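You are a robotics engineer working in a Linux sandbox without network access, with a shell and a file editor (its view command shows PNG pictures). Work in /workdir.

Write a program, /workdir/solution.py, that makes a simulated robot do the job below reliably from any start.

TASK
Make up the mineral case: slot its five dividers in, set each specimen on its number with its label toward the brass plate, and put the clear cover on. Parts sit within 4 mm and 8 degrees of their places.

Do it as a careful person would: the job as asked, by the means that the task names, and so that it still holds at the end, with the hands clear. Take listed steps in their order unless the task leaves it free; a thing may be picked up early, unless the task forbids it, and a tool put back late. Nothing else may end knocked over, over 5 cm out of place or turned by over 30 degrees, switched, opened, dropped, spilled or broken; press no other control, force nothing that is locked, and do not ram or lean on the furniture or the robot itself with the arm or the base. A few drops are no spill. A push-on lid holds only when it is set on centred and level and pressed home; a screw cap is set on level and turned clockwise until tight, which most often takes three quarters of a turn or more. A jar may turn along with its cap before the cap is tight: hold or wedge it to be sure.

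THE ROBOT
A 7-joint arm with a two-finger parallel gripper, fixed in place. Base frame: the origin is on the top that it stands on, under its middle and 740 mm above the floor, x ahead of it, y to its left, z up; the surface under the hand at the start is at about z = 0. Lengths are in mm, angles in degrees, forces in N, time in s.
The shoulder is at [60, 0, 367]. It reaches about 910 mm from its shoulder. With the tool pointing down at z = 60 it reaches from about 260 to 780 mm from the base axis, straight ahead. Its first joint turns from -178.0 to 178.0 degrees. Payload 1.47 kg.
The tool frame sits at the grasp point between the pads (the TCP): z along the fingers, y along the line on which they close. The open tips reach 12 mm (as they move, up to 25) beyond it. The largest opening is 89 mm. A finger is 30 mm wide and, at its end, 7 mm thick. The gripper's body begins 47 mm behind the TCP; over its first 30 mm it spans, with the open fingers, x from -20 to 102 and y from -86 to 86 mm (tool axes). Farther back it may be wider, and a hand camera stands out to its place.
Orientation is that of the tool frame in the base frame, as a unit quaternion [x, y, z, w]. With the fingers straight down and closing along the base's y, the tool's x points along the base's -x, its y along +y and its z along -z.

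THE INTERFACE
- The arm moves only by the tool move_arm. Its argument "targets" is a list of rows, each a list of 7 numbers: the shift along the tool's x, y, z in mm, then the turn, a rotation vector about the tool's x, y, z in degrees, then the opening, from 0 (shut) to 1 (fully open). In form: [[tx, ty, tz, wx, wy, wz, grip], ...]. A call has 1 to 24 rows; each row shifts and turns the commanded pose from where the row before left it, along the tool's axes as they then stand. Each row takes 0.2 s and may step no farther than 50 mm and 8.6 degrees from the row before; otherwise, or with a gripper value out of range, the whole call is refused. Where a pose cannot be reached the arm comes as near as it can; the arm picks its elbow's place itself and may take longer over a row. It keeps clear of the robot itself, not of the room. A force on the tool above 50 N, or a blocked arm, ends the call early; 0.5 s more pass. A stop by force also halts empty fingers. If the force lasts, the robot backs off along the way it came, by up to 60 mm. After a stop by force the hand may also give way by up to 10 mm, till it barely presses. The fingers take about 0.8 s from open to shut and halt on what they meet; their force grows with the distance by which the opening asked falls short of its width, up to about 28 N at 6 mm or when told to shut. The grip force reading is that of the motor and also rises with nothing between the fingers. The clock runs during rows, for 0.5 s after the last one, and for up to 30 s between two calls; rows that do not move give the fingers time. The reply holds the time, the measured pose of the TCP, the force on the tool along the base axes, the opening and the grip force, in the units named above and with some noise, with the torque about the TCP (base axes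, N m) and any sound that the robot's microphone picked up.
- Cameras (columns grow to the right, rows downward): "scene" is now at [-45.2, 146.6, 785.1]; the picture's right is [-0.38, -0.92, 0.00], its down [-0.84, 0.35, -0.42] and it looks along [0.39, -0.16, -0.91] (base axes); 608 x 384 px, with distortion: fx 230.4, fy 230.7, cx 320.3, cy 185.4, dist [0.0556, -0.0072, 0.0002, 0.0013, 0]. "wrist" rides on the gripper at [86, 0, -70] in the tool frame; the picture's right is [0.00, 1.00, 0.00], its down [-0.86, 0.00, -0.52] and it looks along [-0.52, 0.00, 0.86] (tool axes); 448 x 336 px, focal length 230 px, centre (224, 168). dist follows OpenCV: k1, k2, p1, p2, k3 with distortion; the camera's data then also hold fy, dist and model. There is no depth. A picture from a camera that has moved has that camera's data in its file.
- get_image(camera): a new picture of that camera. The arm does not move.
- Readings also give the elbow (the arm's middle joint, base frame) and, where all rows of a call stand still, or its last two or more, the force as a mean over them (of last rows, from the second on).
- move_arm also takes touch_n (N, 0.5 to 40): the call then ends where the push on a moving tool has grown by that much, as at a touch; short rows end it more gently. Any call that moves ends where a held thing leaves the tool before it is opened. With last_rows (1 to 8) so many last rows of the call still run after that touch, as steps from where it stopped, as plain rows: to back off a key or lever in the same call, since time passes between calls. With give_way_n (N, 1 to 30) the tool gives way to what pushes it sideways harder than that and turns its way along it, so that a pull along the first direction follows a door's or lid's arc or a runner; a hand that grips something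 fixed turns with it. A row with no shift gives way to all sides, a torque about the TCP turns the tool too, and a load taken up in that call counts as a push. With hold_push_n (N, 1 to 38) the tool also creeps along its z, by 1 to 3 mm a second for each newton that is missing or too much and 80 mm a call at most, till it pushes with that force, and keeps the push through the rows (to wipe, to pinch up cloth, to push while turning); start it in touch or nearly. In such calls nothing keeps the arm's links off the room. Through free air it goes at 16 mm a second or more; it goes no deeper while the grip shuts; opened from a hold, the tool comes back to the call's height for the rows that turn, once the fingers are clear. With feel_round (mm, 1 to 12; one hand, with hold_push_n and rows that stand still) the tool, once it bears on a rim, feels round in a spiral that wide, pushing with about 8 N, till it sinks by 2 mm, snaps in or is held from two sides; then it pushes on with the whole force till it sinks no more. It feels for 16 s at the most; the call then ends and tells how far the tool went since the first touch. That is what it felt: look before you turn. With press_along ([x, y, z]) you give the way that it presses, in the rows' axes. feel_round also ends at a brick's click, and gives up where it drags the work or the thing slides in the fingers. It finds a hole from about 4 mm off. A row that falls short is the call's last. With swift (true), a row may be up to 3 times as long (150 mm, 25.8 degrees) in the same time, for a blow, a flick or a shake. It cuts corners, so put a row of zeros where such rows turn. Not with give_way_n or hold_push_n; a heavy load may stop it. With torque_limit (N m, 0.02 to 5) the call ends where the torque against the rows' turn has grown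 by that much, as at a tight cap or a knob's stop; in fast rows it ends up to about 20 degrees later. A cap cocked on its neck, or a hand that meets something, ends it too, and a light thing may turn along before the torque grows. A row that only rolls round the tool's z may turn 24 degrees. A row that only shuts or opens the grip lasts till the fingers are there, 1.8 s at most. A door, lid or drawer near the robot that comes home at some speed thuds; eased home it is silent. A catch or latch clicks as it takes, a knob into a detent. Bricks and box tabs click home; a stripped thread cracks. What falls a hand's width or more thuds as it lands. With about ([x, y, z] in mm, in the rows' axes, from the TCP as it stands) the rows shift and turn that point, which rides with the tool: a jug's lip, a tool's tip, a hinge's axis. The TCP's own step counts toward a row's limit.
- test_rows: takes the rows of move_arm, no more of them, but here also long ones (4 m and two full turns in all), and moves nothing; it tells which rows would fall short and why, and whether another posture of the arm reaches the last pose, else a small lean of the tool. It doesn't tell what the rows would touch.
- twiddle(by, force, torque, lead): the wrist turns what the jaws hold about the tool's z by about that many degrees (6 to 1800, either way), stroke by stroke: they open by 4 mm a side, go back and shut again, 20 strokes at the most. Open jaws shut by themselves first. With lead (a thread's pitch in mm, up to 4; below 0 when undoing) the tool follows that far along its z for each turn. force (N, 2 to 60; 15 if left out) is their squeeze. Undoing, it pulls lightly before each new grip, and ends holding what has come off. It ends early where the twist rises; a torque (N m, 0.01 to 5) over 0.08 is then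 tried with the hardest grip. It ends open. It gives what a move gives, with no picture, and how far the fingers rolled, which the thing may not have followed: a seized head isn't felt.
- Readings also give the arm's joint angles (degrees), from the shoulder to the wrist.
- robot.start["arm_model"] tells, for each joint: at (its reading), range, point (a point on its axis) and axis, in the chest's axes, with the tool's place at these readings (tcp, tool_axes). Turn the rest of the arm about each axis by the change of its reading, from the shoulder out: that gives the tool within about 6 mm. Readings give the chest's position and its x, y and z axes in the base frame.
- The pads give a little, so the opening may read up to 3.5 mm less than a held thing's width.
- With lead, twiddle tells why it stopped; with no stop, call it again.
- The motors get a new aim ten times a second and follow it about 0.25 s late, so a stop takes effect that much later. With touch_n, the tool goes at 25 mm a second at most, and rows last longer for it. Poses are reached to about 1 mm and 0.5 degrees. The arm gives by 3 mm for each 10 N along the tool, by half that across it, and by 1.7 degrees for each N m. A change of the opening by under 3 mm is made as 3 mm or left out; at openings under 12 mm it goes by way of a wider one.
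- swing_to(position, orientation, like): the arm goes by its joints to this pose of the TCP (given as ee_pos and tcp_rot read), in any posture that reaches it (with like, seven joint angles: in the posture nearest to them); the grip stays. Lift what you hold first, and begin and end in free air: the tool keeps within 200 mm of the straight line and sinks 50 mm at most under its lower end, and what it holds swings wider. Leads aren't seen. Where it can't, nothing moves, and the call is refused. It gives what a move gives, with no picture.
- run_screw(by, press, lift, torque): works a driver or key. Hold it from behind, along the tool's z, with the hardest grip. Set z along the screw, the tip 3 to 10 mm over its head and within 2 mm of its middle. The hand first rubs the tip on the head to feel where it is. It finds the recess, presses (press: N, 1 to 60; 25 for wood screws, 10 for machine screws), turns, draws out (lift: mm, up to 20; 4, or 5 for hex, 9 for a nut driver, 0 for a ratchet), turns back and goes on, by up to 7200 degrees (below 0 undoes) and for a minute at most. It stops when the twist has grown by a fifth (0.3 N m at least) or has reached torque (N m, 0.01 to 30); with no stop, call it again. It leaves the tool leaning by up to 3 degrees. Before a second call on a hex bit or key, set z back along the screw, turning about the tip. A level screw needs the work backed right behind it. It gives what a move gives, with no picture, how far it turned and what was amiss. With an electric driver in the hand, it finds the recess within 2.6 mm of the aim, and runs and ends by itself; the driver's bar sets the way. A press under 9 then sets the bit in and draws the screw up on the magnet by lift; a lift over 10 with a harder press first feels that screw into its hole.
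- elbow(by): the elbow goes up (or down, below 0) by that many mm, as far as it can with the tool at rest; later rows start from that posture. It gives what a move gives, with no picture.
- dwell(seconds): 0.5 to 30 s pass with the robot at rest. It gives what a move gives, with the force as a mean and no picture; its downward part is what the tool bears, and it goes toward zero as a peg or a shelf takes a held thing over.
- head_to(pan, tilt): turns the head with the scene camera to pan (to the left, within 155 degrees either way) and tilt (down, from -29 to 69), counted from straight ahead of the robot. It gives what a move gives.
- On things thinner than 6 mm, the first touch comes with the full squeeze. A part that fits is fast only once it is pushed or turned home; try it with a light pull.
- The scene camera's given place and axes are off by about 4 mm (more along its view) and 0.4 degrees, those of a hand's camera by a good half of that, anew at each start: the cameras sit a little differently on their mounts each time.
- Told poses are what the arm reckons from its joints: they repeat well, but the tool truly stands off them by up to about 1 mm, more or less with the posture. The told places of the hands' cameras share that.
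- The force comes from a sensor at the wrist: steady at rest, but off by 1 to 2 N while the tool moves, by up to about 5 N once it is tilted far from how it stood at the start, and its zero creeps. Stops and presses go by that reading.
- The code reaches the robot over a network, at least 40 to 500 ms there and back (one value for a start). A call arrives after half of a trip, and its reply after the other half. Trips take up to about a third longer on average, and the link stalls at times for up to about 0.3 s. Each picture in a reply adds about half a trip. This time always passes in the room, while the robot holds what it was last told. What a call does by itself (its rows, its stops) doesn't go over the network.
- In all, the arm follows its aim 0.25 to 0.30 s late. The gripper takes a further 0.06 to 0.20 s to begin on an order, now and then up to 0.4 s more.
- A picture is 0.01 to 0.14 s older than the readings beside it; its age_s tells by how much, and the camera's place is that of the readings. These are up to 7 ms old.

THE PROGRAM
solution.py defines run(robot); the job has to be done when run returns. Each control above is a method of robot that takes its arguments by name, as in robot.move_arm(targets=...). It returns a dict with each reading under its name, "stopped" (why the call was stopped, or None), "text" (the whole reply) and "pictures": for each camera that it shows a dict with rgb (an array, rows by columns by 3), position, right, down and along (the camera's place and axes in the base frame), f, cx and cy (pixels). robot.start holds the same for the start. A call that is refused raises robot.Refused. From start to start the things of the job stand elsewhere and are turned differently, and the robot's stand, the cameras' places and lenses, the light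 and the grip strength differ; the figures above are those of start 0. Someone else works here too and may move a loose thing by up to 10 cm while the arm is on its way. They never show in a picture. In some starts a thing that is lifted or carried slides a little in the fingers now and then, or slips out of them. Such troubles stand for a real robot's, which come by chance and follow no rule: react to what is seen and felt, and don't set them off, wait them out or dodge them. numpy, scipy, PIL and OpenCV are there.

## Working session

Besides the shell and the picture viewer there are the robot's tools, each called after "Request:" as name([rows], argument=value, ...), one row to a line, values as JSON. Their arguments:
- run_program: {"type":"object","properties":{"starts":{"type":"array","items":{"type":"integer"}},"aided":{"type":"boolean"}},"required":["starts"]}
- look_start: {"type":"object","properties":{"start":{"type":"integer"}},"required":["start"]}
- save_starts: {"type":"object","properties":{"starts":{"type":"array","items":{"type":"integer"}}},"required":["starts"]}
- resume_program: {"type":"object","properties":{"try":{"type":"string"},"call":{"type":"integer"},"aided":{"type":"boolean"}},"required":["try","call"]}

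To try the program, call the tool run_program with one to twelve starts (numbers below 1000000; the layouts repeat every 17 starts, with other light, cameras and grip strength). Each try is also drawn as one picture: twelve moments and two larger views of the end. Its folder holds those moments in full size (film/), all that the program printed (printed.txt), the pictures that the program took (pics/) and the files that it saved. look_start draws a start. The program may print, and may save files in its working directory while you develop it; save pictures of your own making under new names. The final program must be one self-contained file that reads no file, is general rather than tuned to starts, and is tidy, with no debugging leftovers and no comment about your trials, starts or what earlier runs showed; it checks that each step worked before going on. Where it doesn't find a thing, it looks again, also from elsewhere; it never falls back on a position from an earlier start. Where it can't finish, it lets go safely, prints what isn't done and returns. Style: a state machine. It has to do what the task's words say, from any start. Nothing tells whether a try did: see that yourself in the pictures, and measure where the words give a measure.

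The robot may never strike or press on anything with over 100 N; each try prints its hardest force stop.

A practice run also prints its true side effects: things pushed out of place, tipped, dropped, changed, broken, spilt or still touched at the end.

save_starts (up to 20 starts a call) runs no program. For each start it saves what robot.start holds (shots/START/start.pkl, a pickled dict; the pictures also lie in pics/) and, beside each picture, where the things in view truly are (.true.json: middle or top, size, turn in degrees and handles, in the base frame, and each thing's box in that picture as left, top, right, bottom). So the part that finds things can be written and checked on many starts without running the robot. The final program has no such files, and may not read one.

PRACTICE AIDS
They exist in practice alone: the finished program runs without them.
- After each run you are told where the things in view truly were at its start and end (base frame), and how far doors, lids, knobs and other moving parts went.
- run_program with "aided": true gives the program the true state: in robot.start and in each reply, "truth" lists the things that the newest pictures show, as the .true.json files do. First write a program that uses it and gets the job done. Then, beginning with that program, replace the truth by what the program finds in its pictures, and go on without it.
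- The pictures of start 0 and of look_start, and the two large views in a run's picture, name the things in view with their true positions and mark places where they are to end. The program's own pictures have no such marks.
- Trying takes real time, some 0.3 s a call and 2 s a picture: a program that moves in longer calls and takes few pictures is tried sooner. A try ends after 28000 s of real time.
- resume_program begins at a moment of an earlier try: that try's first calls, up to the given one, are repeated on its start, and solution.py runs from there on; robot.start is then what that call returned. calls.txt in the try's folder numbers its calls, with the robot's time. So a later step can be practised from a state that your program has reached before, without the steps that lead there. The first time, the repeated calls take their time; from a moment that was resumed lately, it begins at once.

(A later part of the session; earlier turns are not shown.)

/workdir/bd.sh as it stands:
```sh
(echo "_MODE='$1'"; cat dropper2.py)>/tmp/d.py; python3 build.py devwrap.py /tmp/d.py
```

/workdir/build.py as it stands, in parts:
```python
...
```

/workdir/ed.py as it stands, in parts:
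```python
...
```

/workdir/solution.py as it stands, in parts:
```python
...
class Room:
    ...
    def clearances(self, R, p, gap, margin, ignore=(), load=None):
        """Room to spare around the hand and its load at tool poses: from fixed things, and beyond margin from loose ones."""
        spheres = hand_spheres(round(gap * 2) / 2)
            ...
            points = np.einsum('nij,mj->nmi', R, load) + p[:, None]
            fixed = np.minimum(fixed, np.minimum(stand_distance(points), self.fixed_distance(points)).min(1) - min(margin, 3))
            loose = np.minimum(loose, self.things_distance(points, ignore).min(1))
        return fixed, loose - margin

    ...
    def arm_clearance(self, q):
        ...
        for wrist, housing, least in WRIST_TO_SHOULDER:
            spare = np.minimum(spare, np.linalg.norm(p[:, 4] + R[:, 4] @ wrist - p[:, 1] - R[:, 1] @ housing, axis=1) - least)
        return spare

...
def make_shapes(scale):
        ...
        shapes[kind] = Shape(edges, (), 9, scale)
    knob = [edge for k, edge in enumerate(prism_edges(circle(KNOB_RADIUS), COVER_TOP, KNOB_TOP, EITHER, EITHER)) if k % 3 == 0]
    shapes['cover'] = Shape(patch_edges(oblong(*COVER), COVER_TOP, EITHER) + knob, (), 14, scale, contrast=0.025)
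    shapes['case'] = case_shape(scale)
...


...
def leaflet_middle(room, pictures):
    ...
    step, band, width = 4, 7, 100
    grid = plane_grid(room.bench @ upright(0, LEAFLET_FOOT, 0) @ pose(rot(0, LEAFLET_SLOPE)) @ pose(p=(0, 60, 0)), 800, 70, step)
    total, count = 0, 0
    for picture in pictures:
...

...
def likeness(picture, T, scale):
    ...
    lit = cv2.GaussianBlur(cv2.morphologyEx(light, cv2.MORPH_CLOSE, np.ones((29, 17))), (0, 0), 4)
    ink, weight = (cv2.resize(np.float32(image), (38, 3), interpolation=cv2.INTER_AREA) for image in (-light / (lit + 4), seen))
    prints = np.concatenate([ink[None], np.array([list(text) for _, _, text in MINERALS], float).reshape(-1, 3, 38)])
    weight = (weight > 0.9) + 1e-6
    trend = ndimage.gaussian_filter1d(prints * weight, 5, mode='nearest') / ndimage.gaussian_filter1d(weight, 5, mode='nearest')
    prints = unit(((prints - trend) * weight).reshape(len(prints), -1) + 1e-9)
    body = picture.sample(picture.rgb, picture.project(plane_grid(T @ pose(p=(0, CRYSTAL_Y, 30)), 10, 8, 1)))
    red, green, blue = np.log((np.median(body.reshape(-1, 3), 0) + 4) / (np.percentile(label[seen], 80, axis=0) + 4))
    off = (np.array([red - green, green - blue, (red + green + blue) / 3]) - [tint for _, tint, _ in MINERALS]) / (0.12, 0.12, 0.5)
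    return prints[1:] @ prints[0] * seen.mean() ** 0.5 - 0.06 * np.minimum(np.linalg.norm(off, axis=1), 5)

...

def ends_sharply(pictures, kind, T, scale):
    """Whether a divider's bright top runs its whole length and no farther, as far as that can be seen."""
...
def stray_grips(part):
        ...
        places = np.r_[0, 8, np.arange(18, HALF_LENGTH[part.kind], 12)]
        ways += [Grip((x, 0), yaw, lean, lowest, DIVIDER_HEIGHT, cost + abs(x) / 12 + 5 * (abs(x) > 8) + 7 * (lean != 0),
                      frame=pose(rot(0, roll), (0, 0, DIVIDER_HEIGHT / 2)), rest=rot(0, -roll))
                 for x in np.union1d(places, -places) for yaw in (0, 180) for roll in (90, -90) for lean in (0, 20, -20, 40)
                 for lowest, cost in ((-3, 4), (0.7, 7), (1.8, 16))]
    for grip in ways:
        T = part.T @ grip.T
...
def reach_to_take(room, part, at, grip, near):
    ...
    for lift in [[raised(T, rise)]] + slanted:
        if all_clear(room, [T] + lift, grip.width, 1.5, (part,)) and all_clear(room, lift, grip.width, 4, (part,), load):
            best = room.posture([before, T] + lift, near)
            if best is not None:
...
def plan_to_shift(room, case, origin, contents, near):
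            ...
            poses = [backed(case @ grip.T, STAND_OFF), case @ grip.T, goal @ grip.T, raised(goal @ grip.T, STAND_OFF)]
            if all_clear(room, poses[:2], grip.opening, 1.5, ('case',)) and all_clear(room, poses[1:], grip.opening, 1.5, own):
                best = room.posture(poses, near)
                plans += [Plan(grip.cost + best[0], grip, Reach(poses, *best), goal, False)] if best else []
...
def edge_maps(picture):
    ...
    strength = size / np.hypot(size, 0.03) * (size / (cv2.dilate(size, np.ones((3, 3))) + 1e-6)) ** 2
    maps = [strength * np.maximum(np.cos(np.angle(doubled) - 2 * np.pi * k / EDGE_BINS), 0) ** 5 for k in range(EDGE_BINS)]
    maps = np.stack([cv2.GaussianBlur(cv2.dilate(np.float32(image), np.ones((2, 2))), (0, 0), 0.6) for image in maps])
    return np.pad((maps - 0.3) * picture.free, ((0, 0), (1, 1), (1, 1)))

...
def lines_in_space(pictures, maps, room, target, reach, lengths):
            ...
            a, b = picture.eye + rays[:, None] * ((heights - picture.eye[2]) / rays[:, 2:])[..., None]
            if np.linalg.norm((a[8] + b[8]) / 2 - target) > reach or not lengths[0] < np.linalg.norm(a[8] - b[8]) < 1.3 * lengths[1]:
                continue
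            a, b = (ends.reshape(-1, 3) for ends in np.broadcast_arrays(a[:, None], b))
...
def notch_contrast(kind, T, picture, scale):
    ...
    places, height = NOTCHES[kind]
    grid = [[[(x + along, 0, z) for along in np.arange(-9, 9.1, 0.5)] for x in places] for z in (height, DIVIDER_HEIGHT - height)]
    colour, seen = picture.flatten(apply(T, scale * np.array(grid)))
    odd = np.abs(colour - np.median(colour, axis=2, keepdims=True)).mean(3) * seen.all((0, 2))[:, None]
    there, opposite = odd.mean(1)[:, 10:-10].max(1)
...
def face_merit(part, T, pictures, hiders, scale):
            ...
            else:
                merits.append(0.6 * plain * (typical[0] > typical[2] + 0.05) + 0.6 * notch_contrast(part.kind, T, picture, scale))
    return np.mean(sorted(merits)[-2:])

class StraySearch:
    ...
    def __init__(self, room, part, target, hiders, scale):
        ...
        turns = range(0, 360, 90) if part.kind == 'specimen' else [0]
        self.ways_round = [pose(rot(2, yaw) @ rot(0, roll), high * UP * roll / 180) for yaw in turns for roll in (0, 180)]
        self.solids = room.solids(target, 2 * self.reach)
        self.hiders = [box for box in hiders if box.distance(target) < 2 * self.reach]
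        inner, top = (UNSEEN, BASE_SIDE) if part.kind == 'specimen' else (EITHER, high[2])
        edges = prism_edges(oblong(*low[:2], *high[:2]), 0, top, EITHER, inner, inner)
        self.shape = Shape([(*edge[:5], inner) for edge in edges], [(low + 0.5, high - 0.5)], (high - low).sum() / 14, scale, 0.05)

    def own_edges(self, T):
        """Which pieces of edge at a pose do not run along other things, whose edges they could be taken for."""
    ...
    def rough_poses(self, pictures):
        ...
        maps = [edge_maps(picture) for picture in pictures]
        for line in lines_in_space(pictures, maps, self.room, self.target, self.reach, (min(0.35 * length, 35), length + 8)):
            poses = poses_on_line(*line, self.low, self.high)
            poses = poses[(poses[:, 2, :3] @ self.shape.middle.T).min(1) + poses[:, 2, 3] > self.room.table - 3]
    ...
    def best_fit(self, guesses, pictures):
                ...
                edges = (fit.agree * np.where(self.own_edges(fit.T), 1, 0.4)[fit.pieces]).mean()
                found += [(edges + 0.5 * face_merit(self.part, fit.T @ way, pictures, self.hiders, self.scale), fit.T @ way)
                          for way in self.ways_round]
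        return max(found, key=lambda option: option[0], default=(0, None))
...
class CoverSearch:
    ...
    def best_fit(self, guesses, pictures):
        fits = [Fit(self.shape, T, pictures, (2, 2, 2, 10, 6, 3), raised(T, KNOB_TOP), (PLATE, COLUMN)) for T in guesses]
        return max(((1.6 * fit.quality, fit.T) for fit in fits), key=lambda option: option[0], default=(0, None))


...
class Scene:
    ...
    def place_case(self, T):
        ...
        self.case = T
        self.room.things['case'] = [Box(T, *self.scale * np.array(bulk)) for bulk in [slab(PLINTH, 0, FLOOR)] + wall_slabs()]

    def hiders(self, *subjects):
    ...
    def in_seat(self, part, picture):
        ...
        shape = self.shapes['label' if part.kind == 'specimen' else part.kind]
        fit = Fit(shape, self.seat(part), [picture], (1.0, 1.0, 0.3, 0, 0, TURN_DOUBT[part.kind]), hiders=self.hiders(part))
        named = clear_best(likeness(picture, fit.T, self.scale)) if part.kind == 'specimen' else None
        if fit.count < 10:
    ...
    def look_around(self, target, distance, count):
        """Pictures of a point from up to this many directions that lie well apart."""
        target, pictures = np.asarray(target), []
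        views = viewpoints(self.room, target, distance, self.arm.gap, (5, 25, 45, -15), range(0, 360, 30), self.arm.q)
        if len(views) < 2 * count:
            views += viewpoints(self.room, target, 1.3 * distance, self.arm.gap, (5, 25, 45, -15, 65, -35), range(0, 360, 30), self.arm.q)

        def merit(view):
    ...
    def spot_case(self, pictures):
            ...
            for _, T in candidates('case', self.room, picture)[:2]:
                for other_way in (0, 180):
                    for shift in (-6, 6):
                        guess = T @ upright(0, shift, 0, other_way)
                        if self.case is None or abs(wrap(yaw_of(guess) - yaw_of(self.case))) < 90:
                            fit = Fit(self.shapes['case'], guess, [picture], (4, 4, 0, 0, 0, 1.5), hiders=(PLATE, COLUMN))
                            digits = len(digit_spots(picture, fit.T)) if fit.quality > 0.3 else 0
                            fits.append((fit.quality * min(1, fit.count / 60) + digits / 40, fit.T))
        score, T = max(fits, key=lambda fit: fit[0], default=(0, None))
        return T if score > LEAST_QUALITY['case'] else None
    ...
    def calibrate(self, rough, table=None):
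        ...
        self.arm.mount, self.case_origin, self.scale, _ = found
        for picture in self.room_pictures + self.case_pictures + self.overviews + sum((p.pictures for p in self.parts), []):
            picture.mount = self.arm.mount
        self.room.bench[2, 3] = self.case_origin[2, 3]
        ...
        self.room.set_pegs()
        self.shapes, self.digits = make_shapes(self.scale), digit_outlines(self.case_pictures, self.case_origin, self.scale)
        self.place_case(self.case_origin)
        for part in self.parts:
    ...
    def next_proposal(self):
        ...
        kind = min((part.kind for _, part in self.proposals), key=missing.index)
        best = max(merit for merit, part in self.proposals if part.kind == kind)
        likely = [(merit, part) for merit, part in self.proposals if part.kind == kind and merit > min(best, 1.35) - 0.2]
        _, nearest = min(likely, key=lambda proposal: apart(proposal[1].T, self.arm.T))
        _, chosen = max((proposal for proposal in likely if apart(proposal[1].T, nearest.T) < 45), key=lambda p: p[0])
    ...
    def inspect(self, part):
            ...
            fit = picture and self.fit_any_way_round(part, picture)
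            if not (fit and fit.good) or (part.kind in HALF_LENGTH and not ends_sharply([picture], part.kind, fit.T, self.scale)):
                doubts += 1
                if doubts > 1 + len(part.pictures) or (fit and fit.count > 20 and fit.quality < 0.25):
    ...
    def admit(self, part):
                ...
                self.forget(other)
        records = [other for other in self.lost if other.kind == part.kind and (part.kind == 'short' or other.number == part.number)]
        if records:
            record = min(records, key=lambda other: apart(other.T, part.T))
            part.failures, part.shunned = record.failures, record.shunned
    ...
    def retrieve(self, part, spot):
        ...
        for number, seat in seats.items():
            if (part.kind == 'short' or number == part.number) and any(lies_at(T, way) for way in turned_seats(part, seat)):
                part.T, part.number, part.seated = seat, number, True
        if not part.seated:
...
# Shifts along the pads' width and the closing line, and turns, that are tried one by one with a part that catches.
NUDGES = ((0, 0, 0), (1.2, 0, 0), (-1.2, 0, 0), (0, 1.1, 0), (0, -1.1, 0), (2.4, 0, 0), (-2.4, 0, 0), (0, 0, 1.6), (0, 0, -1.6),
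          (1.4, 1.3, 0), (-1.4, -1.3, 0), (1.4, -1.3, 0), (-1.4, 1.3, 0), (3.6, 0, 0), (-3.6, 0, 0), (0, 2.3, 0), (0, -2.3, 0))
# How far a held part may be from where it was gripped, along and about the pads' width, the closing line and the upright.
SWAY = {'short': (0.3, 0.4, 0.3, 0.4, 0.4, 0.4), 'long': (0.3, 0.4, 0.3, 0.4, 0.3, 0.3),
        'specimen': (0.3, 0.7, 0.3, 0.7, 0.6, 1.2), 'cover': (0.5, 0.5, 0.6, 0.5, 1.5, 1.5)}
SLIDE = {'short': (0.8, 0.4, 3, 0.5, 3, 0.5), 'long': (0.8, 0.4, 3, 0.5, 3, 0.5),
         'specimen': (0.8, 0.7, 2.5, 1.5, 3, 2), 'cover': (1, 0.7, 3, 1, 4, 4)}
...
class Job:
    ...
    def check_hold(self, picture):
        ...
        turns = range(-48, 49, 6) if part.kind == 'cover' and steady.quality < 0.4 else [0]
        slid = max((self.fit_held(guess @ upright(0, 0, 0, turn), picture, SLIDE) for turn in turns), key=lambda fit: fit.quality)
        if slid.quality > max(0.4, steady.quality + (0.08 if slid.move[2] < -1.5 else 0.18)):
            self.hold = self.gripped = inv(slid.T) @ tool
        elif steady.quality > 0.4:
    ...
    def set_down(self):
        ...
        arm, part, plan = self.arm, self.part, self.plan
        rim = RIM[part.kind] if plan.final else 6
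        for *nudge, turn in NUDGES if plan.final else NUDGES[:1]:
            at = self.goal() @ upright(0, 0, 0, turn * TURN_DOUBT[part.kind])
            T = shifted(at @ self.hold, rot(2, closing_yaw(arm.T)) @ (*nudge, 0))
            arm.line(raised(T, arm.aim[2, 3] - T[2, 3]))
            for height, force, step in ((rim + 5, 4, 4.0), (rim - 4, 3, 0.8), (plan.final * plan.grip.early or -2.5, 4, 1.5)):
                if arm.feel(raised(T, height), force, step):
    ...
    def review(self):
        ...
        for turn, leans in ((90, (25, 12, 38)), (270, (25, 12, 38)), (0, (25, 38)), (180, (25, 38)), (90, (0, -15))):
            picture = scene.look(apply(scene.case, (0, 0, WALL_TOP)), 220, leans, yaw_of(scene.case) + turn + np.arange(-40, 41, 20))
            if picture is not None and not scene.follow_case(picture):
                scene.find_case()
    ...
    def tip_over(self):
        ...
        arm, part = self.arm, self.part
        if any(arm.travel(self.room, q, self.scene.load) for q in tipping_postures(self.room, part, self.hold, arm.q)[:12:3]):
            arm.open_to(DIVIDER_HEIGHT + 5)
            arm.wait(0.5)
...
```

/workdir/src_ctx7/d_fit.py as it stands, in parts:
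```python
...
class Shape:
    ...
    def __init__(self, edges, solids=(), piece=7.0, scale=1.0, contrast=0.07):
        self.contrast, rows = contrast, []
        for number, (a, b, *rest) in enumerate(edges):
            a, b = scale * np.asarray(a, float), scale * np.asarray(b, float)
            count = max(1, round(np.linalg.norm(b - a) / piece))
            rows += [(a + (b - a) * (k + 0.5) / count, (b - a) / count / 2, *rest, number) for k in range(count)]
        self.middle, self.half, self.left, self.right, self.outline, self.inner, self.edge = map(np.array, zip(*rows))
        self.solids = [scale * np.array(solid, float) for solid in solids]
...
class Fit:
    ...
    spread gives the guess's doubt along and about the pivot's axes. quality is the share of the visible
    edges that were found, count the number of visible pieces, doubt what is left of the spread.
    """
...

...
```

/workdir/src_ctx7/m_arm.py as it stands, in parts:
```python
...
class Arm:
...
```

```bash
cd /workdir && grep -h "NOTE shifted" runs/0[23]*/log.txt | sed 's/  */ /g' | tail -20; cat > e_.py <<'EOF'
from ed import *
sub('b_room','"""Room to spare around the hand and its load at tool poses: from fixed things, and beyond margin from loose ones."""','"""Room to spare round the hand and its load at tool poses: to fixed things, and over margin to loose ones."""')
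sub('b_room','''            fixed = np.minimum(fixed, np.minimum(stand_distance(points), self.fixed_distance(points)).min(1) - min(margin, 3))
''','''            nearest = np.minimum(stand_distance(points), self.fixed_distance(points)).min(1)
            fixed = np.minimum(fixed, nearest - min(margin, 3))
''')
sub('b_room','''            spare = np.minimum(spare, np.linalg.norm(p[:, 4] + R[:, 4] @ wrist - p[:, 1] - R[:, 1] @ housing, axis=1) - least)
''','''            across = p[:, 4] + R[:, 4] @ wrist - p[:, 1] - R[:, 1] @ housing
            spare = np.minimum(spare, np.linalg.norm(across, axis=1) - least)
''')
sub('e_parts','''    knob = [edge for k, edge in enumerate(prism_edges(circle(KNOB_RADIUS), COVER_TOP, KNOB_TOP, EITHER, EITHER)) if k % 3 == 0]
    shapes['cover'] = Shape(patch_edges(oblong(*COVER), COVER_TOP, EITHER) + knob, (), 14, scale, contrast=0.025)''','''    knob_rim = prism_edges(circle(KNOB_RADIUS), COVER_TOP, KNOB_TOP, EITHER, EITHER)[::3]
    shapes['cover'] = Shape(patch_edges(oblong(*COVER), COVER_TOP, EITHER) + knob_rim, (), 14, scale, contrast=0.025)''')
sub('f_find','''    grid = plane_grid(room.bench @ upright(0, LEAFLET_FOOT, 0) @ pose(rot(0, LEAFLET_SLOPE)) @ pose(p=(0, 60, 0)), 800, 70, step)
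''','''    board = room.bench @ upright(0, LEAFLET_FOOT, 0) @ pose(rot(0, LEAFLET_SLOPE))
    grid = plane_grid(board @ pose(p=(0, 60, 0)), 800, 70, step)
''')
sub('f_find','''    ink, weight = (cv2.resize(np.float32(image), (38, 3), interpolation=cv2.INTER_AREA) for image in (-light / (lit + 4), seen))
''','''    ink, weight = (cv2.resize(np.float32(image), (38, 3), interpolation=cv2.INTER_AREA)
                   for image in (-light / (lit + 4), seen))
''')
sub('f_find','''    trend = ndimage.gaussian_filter1d(prints * weight, 5, mode='nearest') / ndimage.gaussian_filter1d(weight, 5, mode='nearest')
''','''    trend = (ndimage.gaussian_filter1d(prints * weight, 5, mode='nearest')
             / ndimage.gaussian_filter1d(weight, 5, mode='nearest'))
''')
sub('f_find','''    off = (np.array([red - green, green - blue, (red + green + blue) / 3]) - [tint for _, tint, _ in MINERALS]) / (0.12, 0.12, 0.5)
''','''    colour = np.array([red - green, green - blue, (red + green + blue) / 3])
    off = (colour - [tint for _, tint, _ in MINERALS]) / (0.12, 0.12, 0.5)
''')
sub('g_plan','''        ways += [Grip((x, 0), yaw, lean, lowest, DIVIDER_HEIGHT, cost + abs(x) / 12 + 5 * (abs(x) > 8) + 7 * (lean != 0),
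                      frame=pose(rot(0, roll), (0, 0, DIVIDER_HEIGHT / 2)), rest=rot(0, -roll))
                 for x in np.union1d(places, -places) for yaw in (0, 180) for roll in (90, -90) for lean in (0, 20, -20, 40)
                 for lowest, cost in ((-3, 4), (0.7, 7), (1.8, 16))]''','''        ways += [Grip((x, 0), yaw, lean, lowest, DIVIDER_HEIGHT,
                      cost + abs(x) / 12 + 5 * (abs(x) > 8) + 7 * (lean != 0),
                      frame=pose(rot(0, roll), (0, 0, DIVIDER_HEIGHT / 2)), rest=rot(0, -roll))
                 for x in np.union1d(places, -places) for yaw in (0, 180) for roll in (90, -90)
                 for lean in (0, 20, -20, 40) for lowest, cost in ((-3, 4), (0.7, 7), (1.8, 16))]''')
sub('g_plan','''        if all_clear(room, [T] + lift, grip.width, 1.5, (part,)) and all_clear(room, lift, grip.width, 4, (part,), load):
''','''        if (all_clear(room, [T] + lift, grip.width, 1.5, (part,))
                and all_clear(room, lift, grip.width, 4, (part,), load)):
''')
sub('g_plan','''            if all_clear(room, poses[:2], grip.opening, 1.5, ('case',)) and all_clear(room, poses[1:], grip.opening, 1.5, own):
''','''            if (all_clear(room, poses[:2], grip.opening, 1.5, ('case',))
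                    and all_clear(room, poses[1:], grip.opening, 1.5, own)):
''')
sub('h_stray','''    maps = [strength * np.maximum(np.cos(np.angle(doubled) - 2 * np.pi * k / EDGE_BINS), 0) ** 5 for k in range(EDGE_BINS)]
''','''    maps = [strength * np.maximum(np.cos(np.angle(doubled) - 2 * np.pi * k / EDGE_BINS), 0) ** 5
            for k in range(EDGE_BINS)]
''')
sub('h_stray','''            if np.linalg.norm((a[8] + b[8]) / 2 - target) > reach or not lengths[0] < np.linalg.norm(a[8] - b[8]) < 1.3 * lengths[1]:
''','''            if (np.linalg.norm((a[8] + b[8]) / 2 - target) > reach
                    or not lengths[0] < np.linalg.norm(a[8] - b[8]) < 1.3 * lengths[1]):
''')
sub('h_stray','''    grid = [[[(x + along, 0, z) for along in np.arange(-9, 9.1, 0.5)] for x in places] for z in (height, DIVIDER_HEIGHT - height)]
''','''    grid = [[[(x + along, 0, z) for along in np.arange(-9, 9.1, 0.5)] for x in places]
            for z in (height, DIVIDER_HEIGHT - height)]
''')
sub('h_stray','''                merits.append(0.6 * plain * (typical[0] > typical[2] + 0.05) + 0.6 * notch_contrast(part.kind, T, picture, scale))
''','''                tan = typical[0] > typical[2] + 0.05
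                merits.append(0.6 * plain * tan + 0.6 * notch_contrast(part.kind, T, picture, scale))
''')
sub('h_stray','''        self.ways_round = [pose(rot(2, yaw) @ rot(0, roll), high * UP * roll / 180) for yaw in turns for roll in (0, 180)]
''','''        self.ways_round = [pose(rot(2, yaw) @ rot(0, roll), high * UP * roll / 180)
                           for yaw in turns for roll in (0, 180)]
''')
sub('h_stray','''        self.shape = Shape([(*edge[:5], inner) for edge in edges], [(low + 0.5, high - 0.5)], (high - low).sum() / 14, scale, 0.05)
''','''        self.shape = Shape([(*edge[:5], inner) for edge in edges], [(low + 0.5, high - 0.5)],
                           (high - low).sum() / 14, scale, 0.05)
''')
sub('h_stray','''        for line in lines_in_space(pictures, maps, self.room, self.target, self.reach, (min(0.35 * length, 35), length + 8)):
''','''        lengths = min(0.35 * length, 35), length + 8
        for line in lines_in_space(pictures, maps, self.room, self.target, self.reach, lengths):
''')
sub('h_stray','''                found += [(edges + 0.5 * face_merit(self.part, fit.T @ way, pictures, self.hiders, self.scale), fit.T @ way)
                          for way in self.ways_round]''','''                found += [(edges + 0.5 * face_merit(self.part, T, pictures, self.hiders, self.scale), T)
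                          for T in fit.T @ self.ways_round]''')
sub('h_stray','''        fits = [Fit(self.shape, T, pictures, (2, 2, 2, 10, 6, 3), raised(T, KNOB_TOP), (PLATE, COLUMN)) for T in guesses]
''','''        fits = [Fit(self.shape, T, pictures, (2, 2, 2, 10, 6, 3), raised(T, KNOB_TOP), (PLATE, COLUMN))
                for T in guesses]
''')
sub('n_scene','''        self.room.things['case'] = [Box(T, *self.scale * np.array(bulk)) for bulk in [slab(PLINTH, 0, FLOOR)] + wall_slabs()]
''','''        slabs = self.scale * np.array([slab(PLINTH, 0, FLOOR)] + wall_slabs())
        self.room.things['case'] = [Box(T, *bulk) for bulk in slabs]
''')
sub('n_scene','''        fit = Fit(shape, self.seat(part), [picture], (1.0, 1.0, 0.3, 0, 0, TURN_DOUBT[part.kind]), hiders=self.hiders(part))
''','''        spread = (1.0, 1.0, 0.3, 0, 0, TURN_DOUBT[part.kind])
        fit = Fit(shape, self.seat(part), [picture], spread, hiders=self.hiders(part))
''')
sub('n_scene','''        target, pictures = np.asarray(target), []
        views = viewpoints(self.room, target, distance, self.arm.gap, (5, 25, 45, -15), range(0, 360, 30), self.arm.q)
        if len(views) < 2 * count:
            views += viewpoints(self.room, target, 1.3 * distance, self.arm.gap, (5, 25, 45, -15, 65, -35), range(0, 360, 30), self.arm.q)
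''','''        target, pictures, leans, yaws = np.asarray(target), [], (5, 25, 45, -15), range(0, 360, 30)
        views = viewpoints(self.room, target, distance, self.arm.gap, leans, yaws, self.arm.q)
        if len(views) < 2 * count:
            views += viewpoints(self.room, target, 1.3 * distance, self.arm.gap, (*leans, 65, -35), yaws, self.arm.q)
''')
sub('n_scene','''                for other_way in (0, 180):
                    for shift in (-6, 6):
                        guess = T @ upright(0, shift, 0, other_way)
                        if self.case is None or abs(wrap(yaw_of(guess) - yaw_of(self.case))) < 90:
                            fit = Fit(self.shapes['case'], guess, [picture], (4, 4, 0, 0, 0, 1.5), hiders=(PLATE, COLUMN))
                            digits = len(digit_spots(picture, fit.T)) if fit.quality > 0.3 else 0
                            fits.append((fit.quality * min(1, fit.count / 60) + digits / 40, fit.T))
''','''                for guess in [T @ upright(0, shift, 0, other_way) for other_way in (0, 180) for shift in (-6, 6)]:
                    if self.case is None or abs(wrap(yaw_of(guess) - yaw_of(self.case))) < 90:
                        fit = Fit(self.shapes['case'], guess, [picture], (4, 4, 0, 0, 0, 1.5), hiders=(PLATE, COLUMN))
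                        digits = len(digit_spots(picture, fit.T)) if fit.quality > 0.3 else 0
                        fits.append((fit.quality * min(1, fit.count / 60) + digits / 40, fit.T))
''')
sub('n_scene','''        for picture in self.room_pictures + self.case_pictures + self.overviews + sum((p.pictures for p in self.parts), []):
''','''        close_views = [picture for part in self.parts for picture in part.pictures]
        for picture in self.room_pictures + self.case_pictures + self.overviews + close_views:
''')
sub('n_scene','''        self.shapes, self.digits = make_shapes(self.scale), digit_outlines(self.case_pictures, self.case_origin, self.scale)
''','''        self.shapes = make_shapes(self.scale)
        self.digits = digit_outlines(self.case_pictures, self.case_origin, self.scale)
''')
sub('n_scene','''        best = max(merit for merit, part in self.proposals if part.kind == kind)
        likely = [(merit, part) for merit, part in self.proposals if part.kind == kind and merit > min(best, 1.35) - 0.2]
''','''        least = min(max(merit for merit, part in self.proposals if part.kind == kind), 1.35) - 0.2
        likely = [(merit, part) for merit, part in self.proposals if part.kind == kind and merit > least]
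''')
sub('n_scene','''            if not (fit and fit.good) or (part.kind in HALF_LENGTH and not ends_sharply([picture], part.kind, fit.T, self.scale)):
''','''            good = fit and fit.good
            if not good or (part.kind in HALF_LENGTH and not ends_sharply(picture, part.kind, fit.T, self.scale)):
''')
cut('f_find','def ends_sharply(',None,'''def ends_sharply(picture, kind, T, scale):
    """Whether a divider's bright top runs its whole length and no farther, as far as that can be seen."""
    half = HALF_LENGTH[kind] * scale
    stretches = [(a, a + 0.4 * half) for a in half * np.array([-0.95, -0.5, 0.1, 0.55])]
    stretches += [(-half - 14, -half - 3), (half + 3, half + 14)]
    grid = np.array([[[(x, y, DIVIDER_HEIGHT * scale) for x in np.linspace(*stretch, 9)] for y in (-4, 0, 4)]
                     for stretch in stretches])
    colour, seen = picture.flatten(apply(T, grid))
    warm = np.median(colour.mean(-1) + 0.5 * (colour[..., 0] - colour[..., 2]), axis=-1)
    ridge, seen = warm[:, 1] - np.maximum(warm[:, 0], warm[:, 2]), seen.all((1, 2))
    along, beyond = ridge[:4][seen[:4]], ridge[4:][seen[4:]]
    return not len(along) or not ((along < 0.2 * np.median(along)).any() or (beyond > 0.6 * np.median(along)).any())
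''')
sub('n_scene','''        records = [other for other in self.lost if other.kind == part.kind and (part.kind == 'short' or other.number == part.number)]
''','''        records = [other for other in self.lost
                   if other.kind == part.kind and (part.kind == 'short' or other.number == part.number)]
''')
sub('n_scene','''            if (part.kind == 'short' or number == part.number) and any(lies_at(T, way) for way in turned_seats(part, seat)):
''','''            belongs = part.kind == 'short' or number == part.number
            if belongs and any(lies_at(T, way) for way in turned_seats(part, seat)):
''')
cut('p_job','NUDGES = (','SWAY = ','''NUDGES = ((0, 0, 0), (1.2, 0, 0), (-1.2, 0, 0), (0, 1.1, 0), (0, -1.1, 0), (2.4, 0, 0), (-2.4, 0, 0),
          (0, 0, 1.6), (0, 0, -1.6), (1.4, 1.3, 0), (-1.4, -1.3, 0), (1.4, -1.3, 0), (-1.4, 1.3, 0),
          (3.6, 0, 0), (-3.6, 0, 0), (0, 2.3, 0), (0, -2.3, 0))
# How far a part may sway or slide in the fingers, or settle as they shut on it: along and about the pads' width,
# the closing line and the upright.
''')
sub('p_job','''        slid = max((self.fit_held(guess @ upright(0, 0, 0, turn), picture, SLIDE) for turn in turns), key=lambda fit: fit.quality)
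''','''        slid = max((self.fit_held(guess @ upright(0, 0, 0, turn), picture, SLIDE) for turn in turns),
                   key=lambda fit: fit.quality)
''')
sub('p_job','''        rim = RIM[part.kind] if plan.final else 6
''','''        rim = RIM[part.kind] if plan.final else 6
        bottom = plan.grip.early if plan.final and plan.grip.early else -2.5
''')
sub('p_job','(plan.final * plan.grip.early or -2.5, 4, 1.5)','(bottom, 4, 1.5)')
sub('p_job','''            picture = scene.look(apply(scene.case, (0, 0, WALL_TOP)), 220, leans, yaw_of(scene.case) + turn + np.arange(-40, 41, 20))
''','''            yaws = yaw_of(scene.case) + turn + np.arange(-40, 41, 20)
            picture = scene.look(apply(scene.case, (0, 0, WALL_TOP)), 220, leans, yaws)
''')
sub('p_job','''        if any(arm.travel(self.room, q, self.scene.load) for q in tipping_postures(self.room, part, self.hold, arm.q)[:12:3]):
''','''        choices = tipping_postures(self.room, part, self.hold, arm.q)[:12:3]
        if any(arm.travel(self.room, q, self.scene.load) for q in choices):
''')
EOF
python3 e_.py && python3 build.py final && awk 'length>120 {print FNR": "length": "$0}' solution.py | cut -c1-200; grep -n "ends_sharply" src/*.py t*.py | head
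```

```text
[66] NOTE shifted ((0, 51.099999999999994), 0, 0, 9.0) [27.7 0.3 0.6] 8.80 [-0.4 0.2 -0.2] None
[135] NOTE shifted ((0, 51.099999999999994), 180, 0, 9.0) [ 5.6 -31.9 -0.1] 8.80 [-0.6 0.6 -1.1] None
[612] NOTE shifted ((0, 51.099999999999994), 0, 0, 9.0) [10.5 16.7 0.8] 8.70 [-3.2 -1.8 4.5] None
[708] NOTE shifted ((0, 51.099999999999994), 0, 0, 9.0) [11.9 9.7 -0.5] 8.70 [-1.4 -0.8 0.9] None
[422] NOTE shifted ((-48.0, 51.099999999999994), 180, 0, 9.0) [ 9.2 -0.3 0.3] 8.80 [-4.3 0.1 2.4] None
[431] NOTE shifted ((-48.0, 51.099999999999994), 180, 0, 9.0) [10.8 -0.8 0.3] 8.80 [-3.7 -1.2 4. ] None
[440] NOTE shifted ((-48.0, 51.099999999999994), 180, 0, 9.0) [ 6.7 12.3 0.4] 8.80 [-2.5 -3. 1.9] None
[449] NOTE shifted ((-48.0, 51.099999999999994), 180, 0, 9.0) [ 8.5 -7.8 0.6] 9.20 [-2.3 1.5 0.2] None
[407] NOTE shifted ((0, 51.099999999999994), 0, 0, 9.0) [13.9 0.5 0.4] 9.20 [-3.2 -0.4 1.4] None
[416] NOTE shifted ((0, 51.099999999999994), 0, 0, 9.0) [8.1 2. 0.4] 9.20 [-4.8 0.7 5.6] None
[426] NOTE shifted ((0, 51.099999999999994), 0, 0, 9.0) [ 9.3 0.3 -0.1] 9.20 [-3.3 -0.7 -0.3] None
[435] NOTE shifted ((0, 51.099999999999994), 0, 0, 9.0) [7.3 6.5 0. ] 9.20 [-3.1 -3.2 1.1] None
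[76] NOTE shifted [26.6 0.1 -0.1] 0.00 [ 0.2 -0.5 -0.2] None
src/f_find.py:209:def ends_sharply(picture, kind, T, scale):
src/n_scene.py:294:            if not good or (part.kind in HALF_LENGTH and not ends_sharply(picture, part.kind, fit.T, self.scale)):
```

```bash
cd /workdir && cat > lint.py <<'EOF'
import ast,collections,builtins,symtable
src=open('solution.py').read(); tree=ast.parse(src)
loads=collections.Counter(); attrs=collections.Counter(); stores=set()
for n in ast.walk(tree):
    if isinstance(n,ast.Name) and isinstance(n.ctx,ast.Load): loads[n.id]+=1
    if isinstance(n,ast.Attribute):
        if isinstance(n.ctx,ast.Load): attrs[n.attr]+=1
        else: stores.add(n.attr)
top=set()
for n in tree.body:
    if isinstance(n,(ast.FunctionDef,ast.ClassDef)): top.add(n.name)
    if isinstance(n,ast.Assign): top|={m.id for t in n.targets for m in ast.walk(t) if isinstance(m,ast.Name)}
    if isinstance(n,(ast.Import,ast.ImportFrom)): top|={a.asname or a.name for a in n.names}
print('unused top',[t for t in top if not loads[t]])
print('attrs never read',[a for a in stores if not attrs[a]])
for c in tree.body:
    if isinstance(c,ast.ClassDef):
        for f in c.body:
            if isinstance(f,ast.FunctionDef) and not attrs[f.name] and not f.name.startswith('__'): print('unused method',c.name,f.name)
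for f in ast.walk(tree):
    if isinstance(f,ast.FunctionDef):
        L={n.id for n in ast.walk(f) if isinstance(n,ast.Name) and isinstance(n.ctx,ast.Load)}
        S={n.id for n in ast.walk(f) if isinstance(n,ast.Name) and isinstance(n.ctx,ast.Store)}|{a.arg for a in f.args.args}
        u=S-L-{'_','self'}
        if u: print('unused in',f.name,u)
def walk(t):
    for s in t.get_symbols():
        if s.is_global() and s.is_referenced() and s.get_name() not in top and not hasattr(builtins,s.get_name()): print('undefined',t.get_name(),s.get_name())
    for c in t.get_children(): walk(c)
walk(symtable.symtable(src,'s','exec'))
EOF
python3 lint.py; grep -n -i "log\b\|log(\|open(\|truth\|pickle\|start [0-9]\|trial\|debug" solution.py | cut -c1-150; wc solution.py
```

```text
unused top ['run']
attrs never read ['edge', 'doubt', 'force']
unused in own_edges {'T'}
undefined top x
undefined top y
483:        self.log = np.log(self.rgb + 6)
535:        return self.sample(self.log, uv), seen
746:# Each mineral's name, the colour of its crystal against the label's paper (log of red/green, green/blue and
1077:    red, green, blue = np.log((np.median(body.reshape(-1, 3), 0) + 4) / (np.percentile(label[seen], 80, axis=0) + 4))
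1439:    smooth = cv2.GaussianBlur(np.log(picture.rgb + 25), (0, 0), 0.8)
1463:        for channel in (55 * picture.log.mean(2) - 70, 128 + 110 * (picture.log[..., 1] - picture.log[..., 2])):
1531:                merits.append(plain * (typical.mean() < np.median(picture.log) - 0.4))
  2621  17011 135819 solution.py
```

```bash
cd /workdir && cat > e_.py <<'EOF'
from ed import *
sub('d_fit','for number, (a, b, *rest) in enumerate(edges):','for a, b, *rest in edges:')
sub('d_fit',', *rest, number) for k',', *rest) for k')
sub('d_fit','self.outline, self.inner, self.edge = ','self.outline, self.inner = ')
sub('d_fit','''    edges that were found, count the number of visible pieces, doubt what is left of the spread.''','''    edges that were found, count the number of visible pieces, move the way from the guess in the pivot's axes.''')
sub('d_fit','self.move, self.doubt = guess, 0.0, 0, np.zeros(6), spread','self.move = guess, 0.0, 0, np.zeros(6)')
sub('d_fit','''        self.doubt = np.sqrt(np.diag(np.linalg.inv(normal[best])))
''','')
sub('m_arm','''        self.force = np.array(reply['wrist_force'], float)
''','')
open('devwrap.py','a').write('''
Arm.force=property(lambda s:np.array([o for _,_,o in SPY.rec if 'wrist_force' in o][-1]['wrist_force'],float))
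''')
EOF
python3 e_.py && python3 build.py final && python3 lint.py; grep -n "\.doubt\|\.edge\b" src/*.py
```

```text
unused top ['run']
attrs never read []
unused in own_edges {'T'}
undefined top x
undefined top y
```

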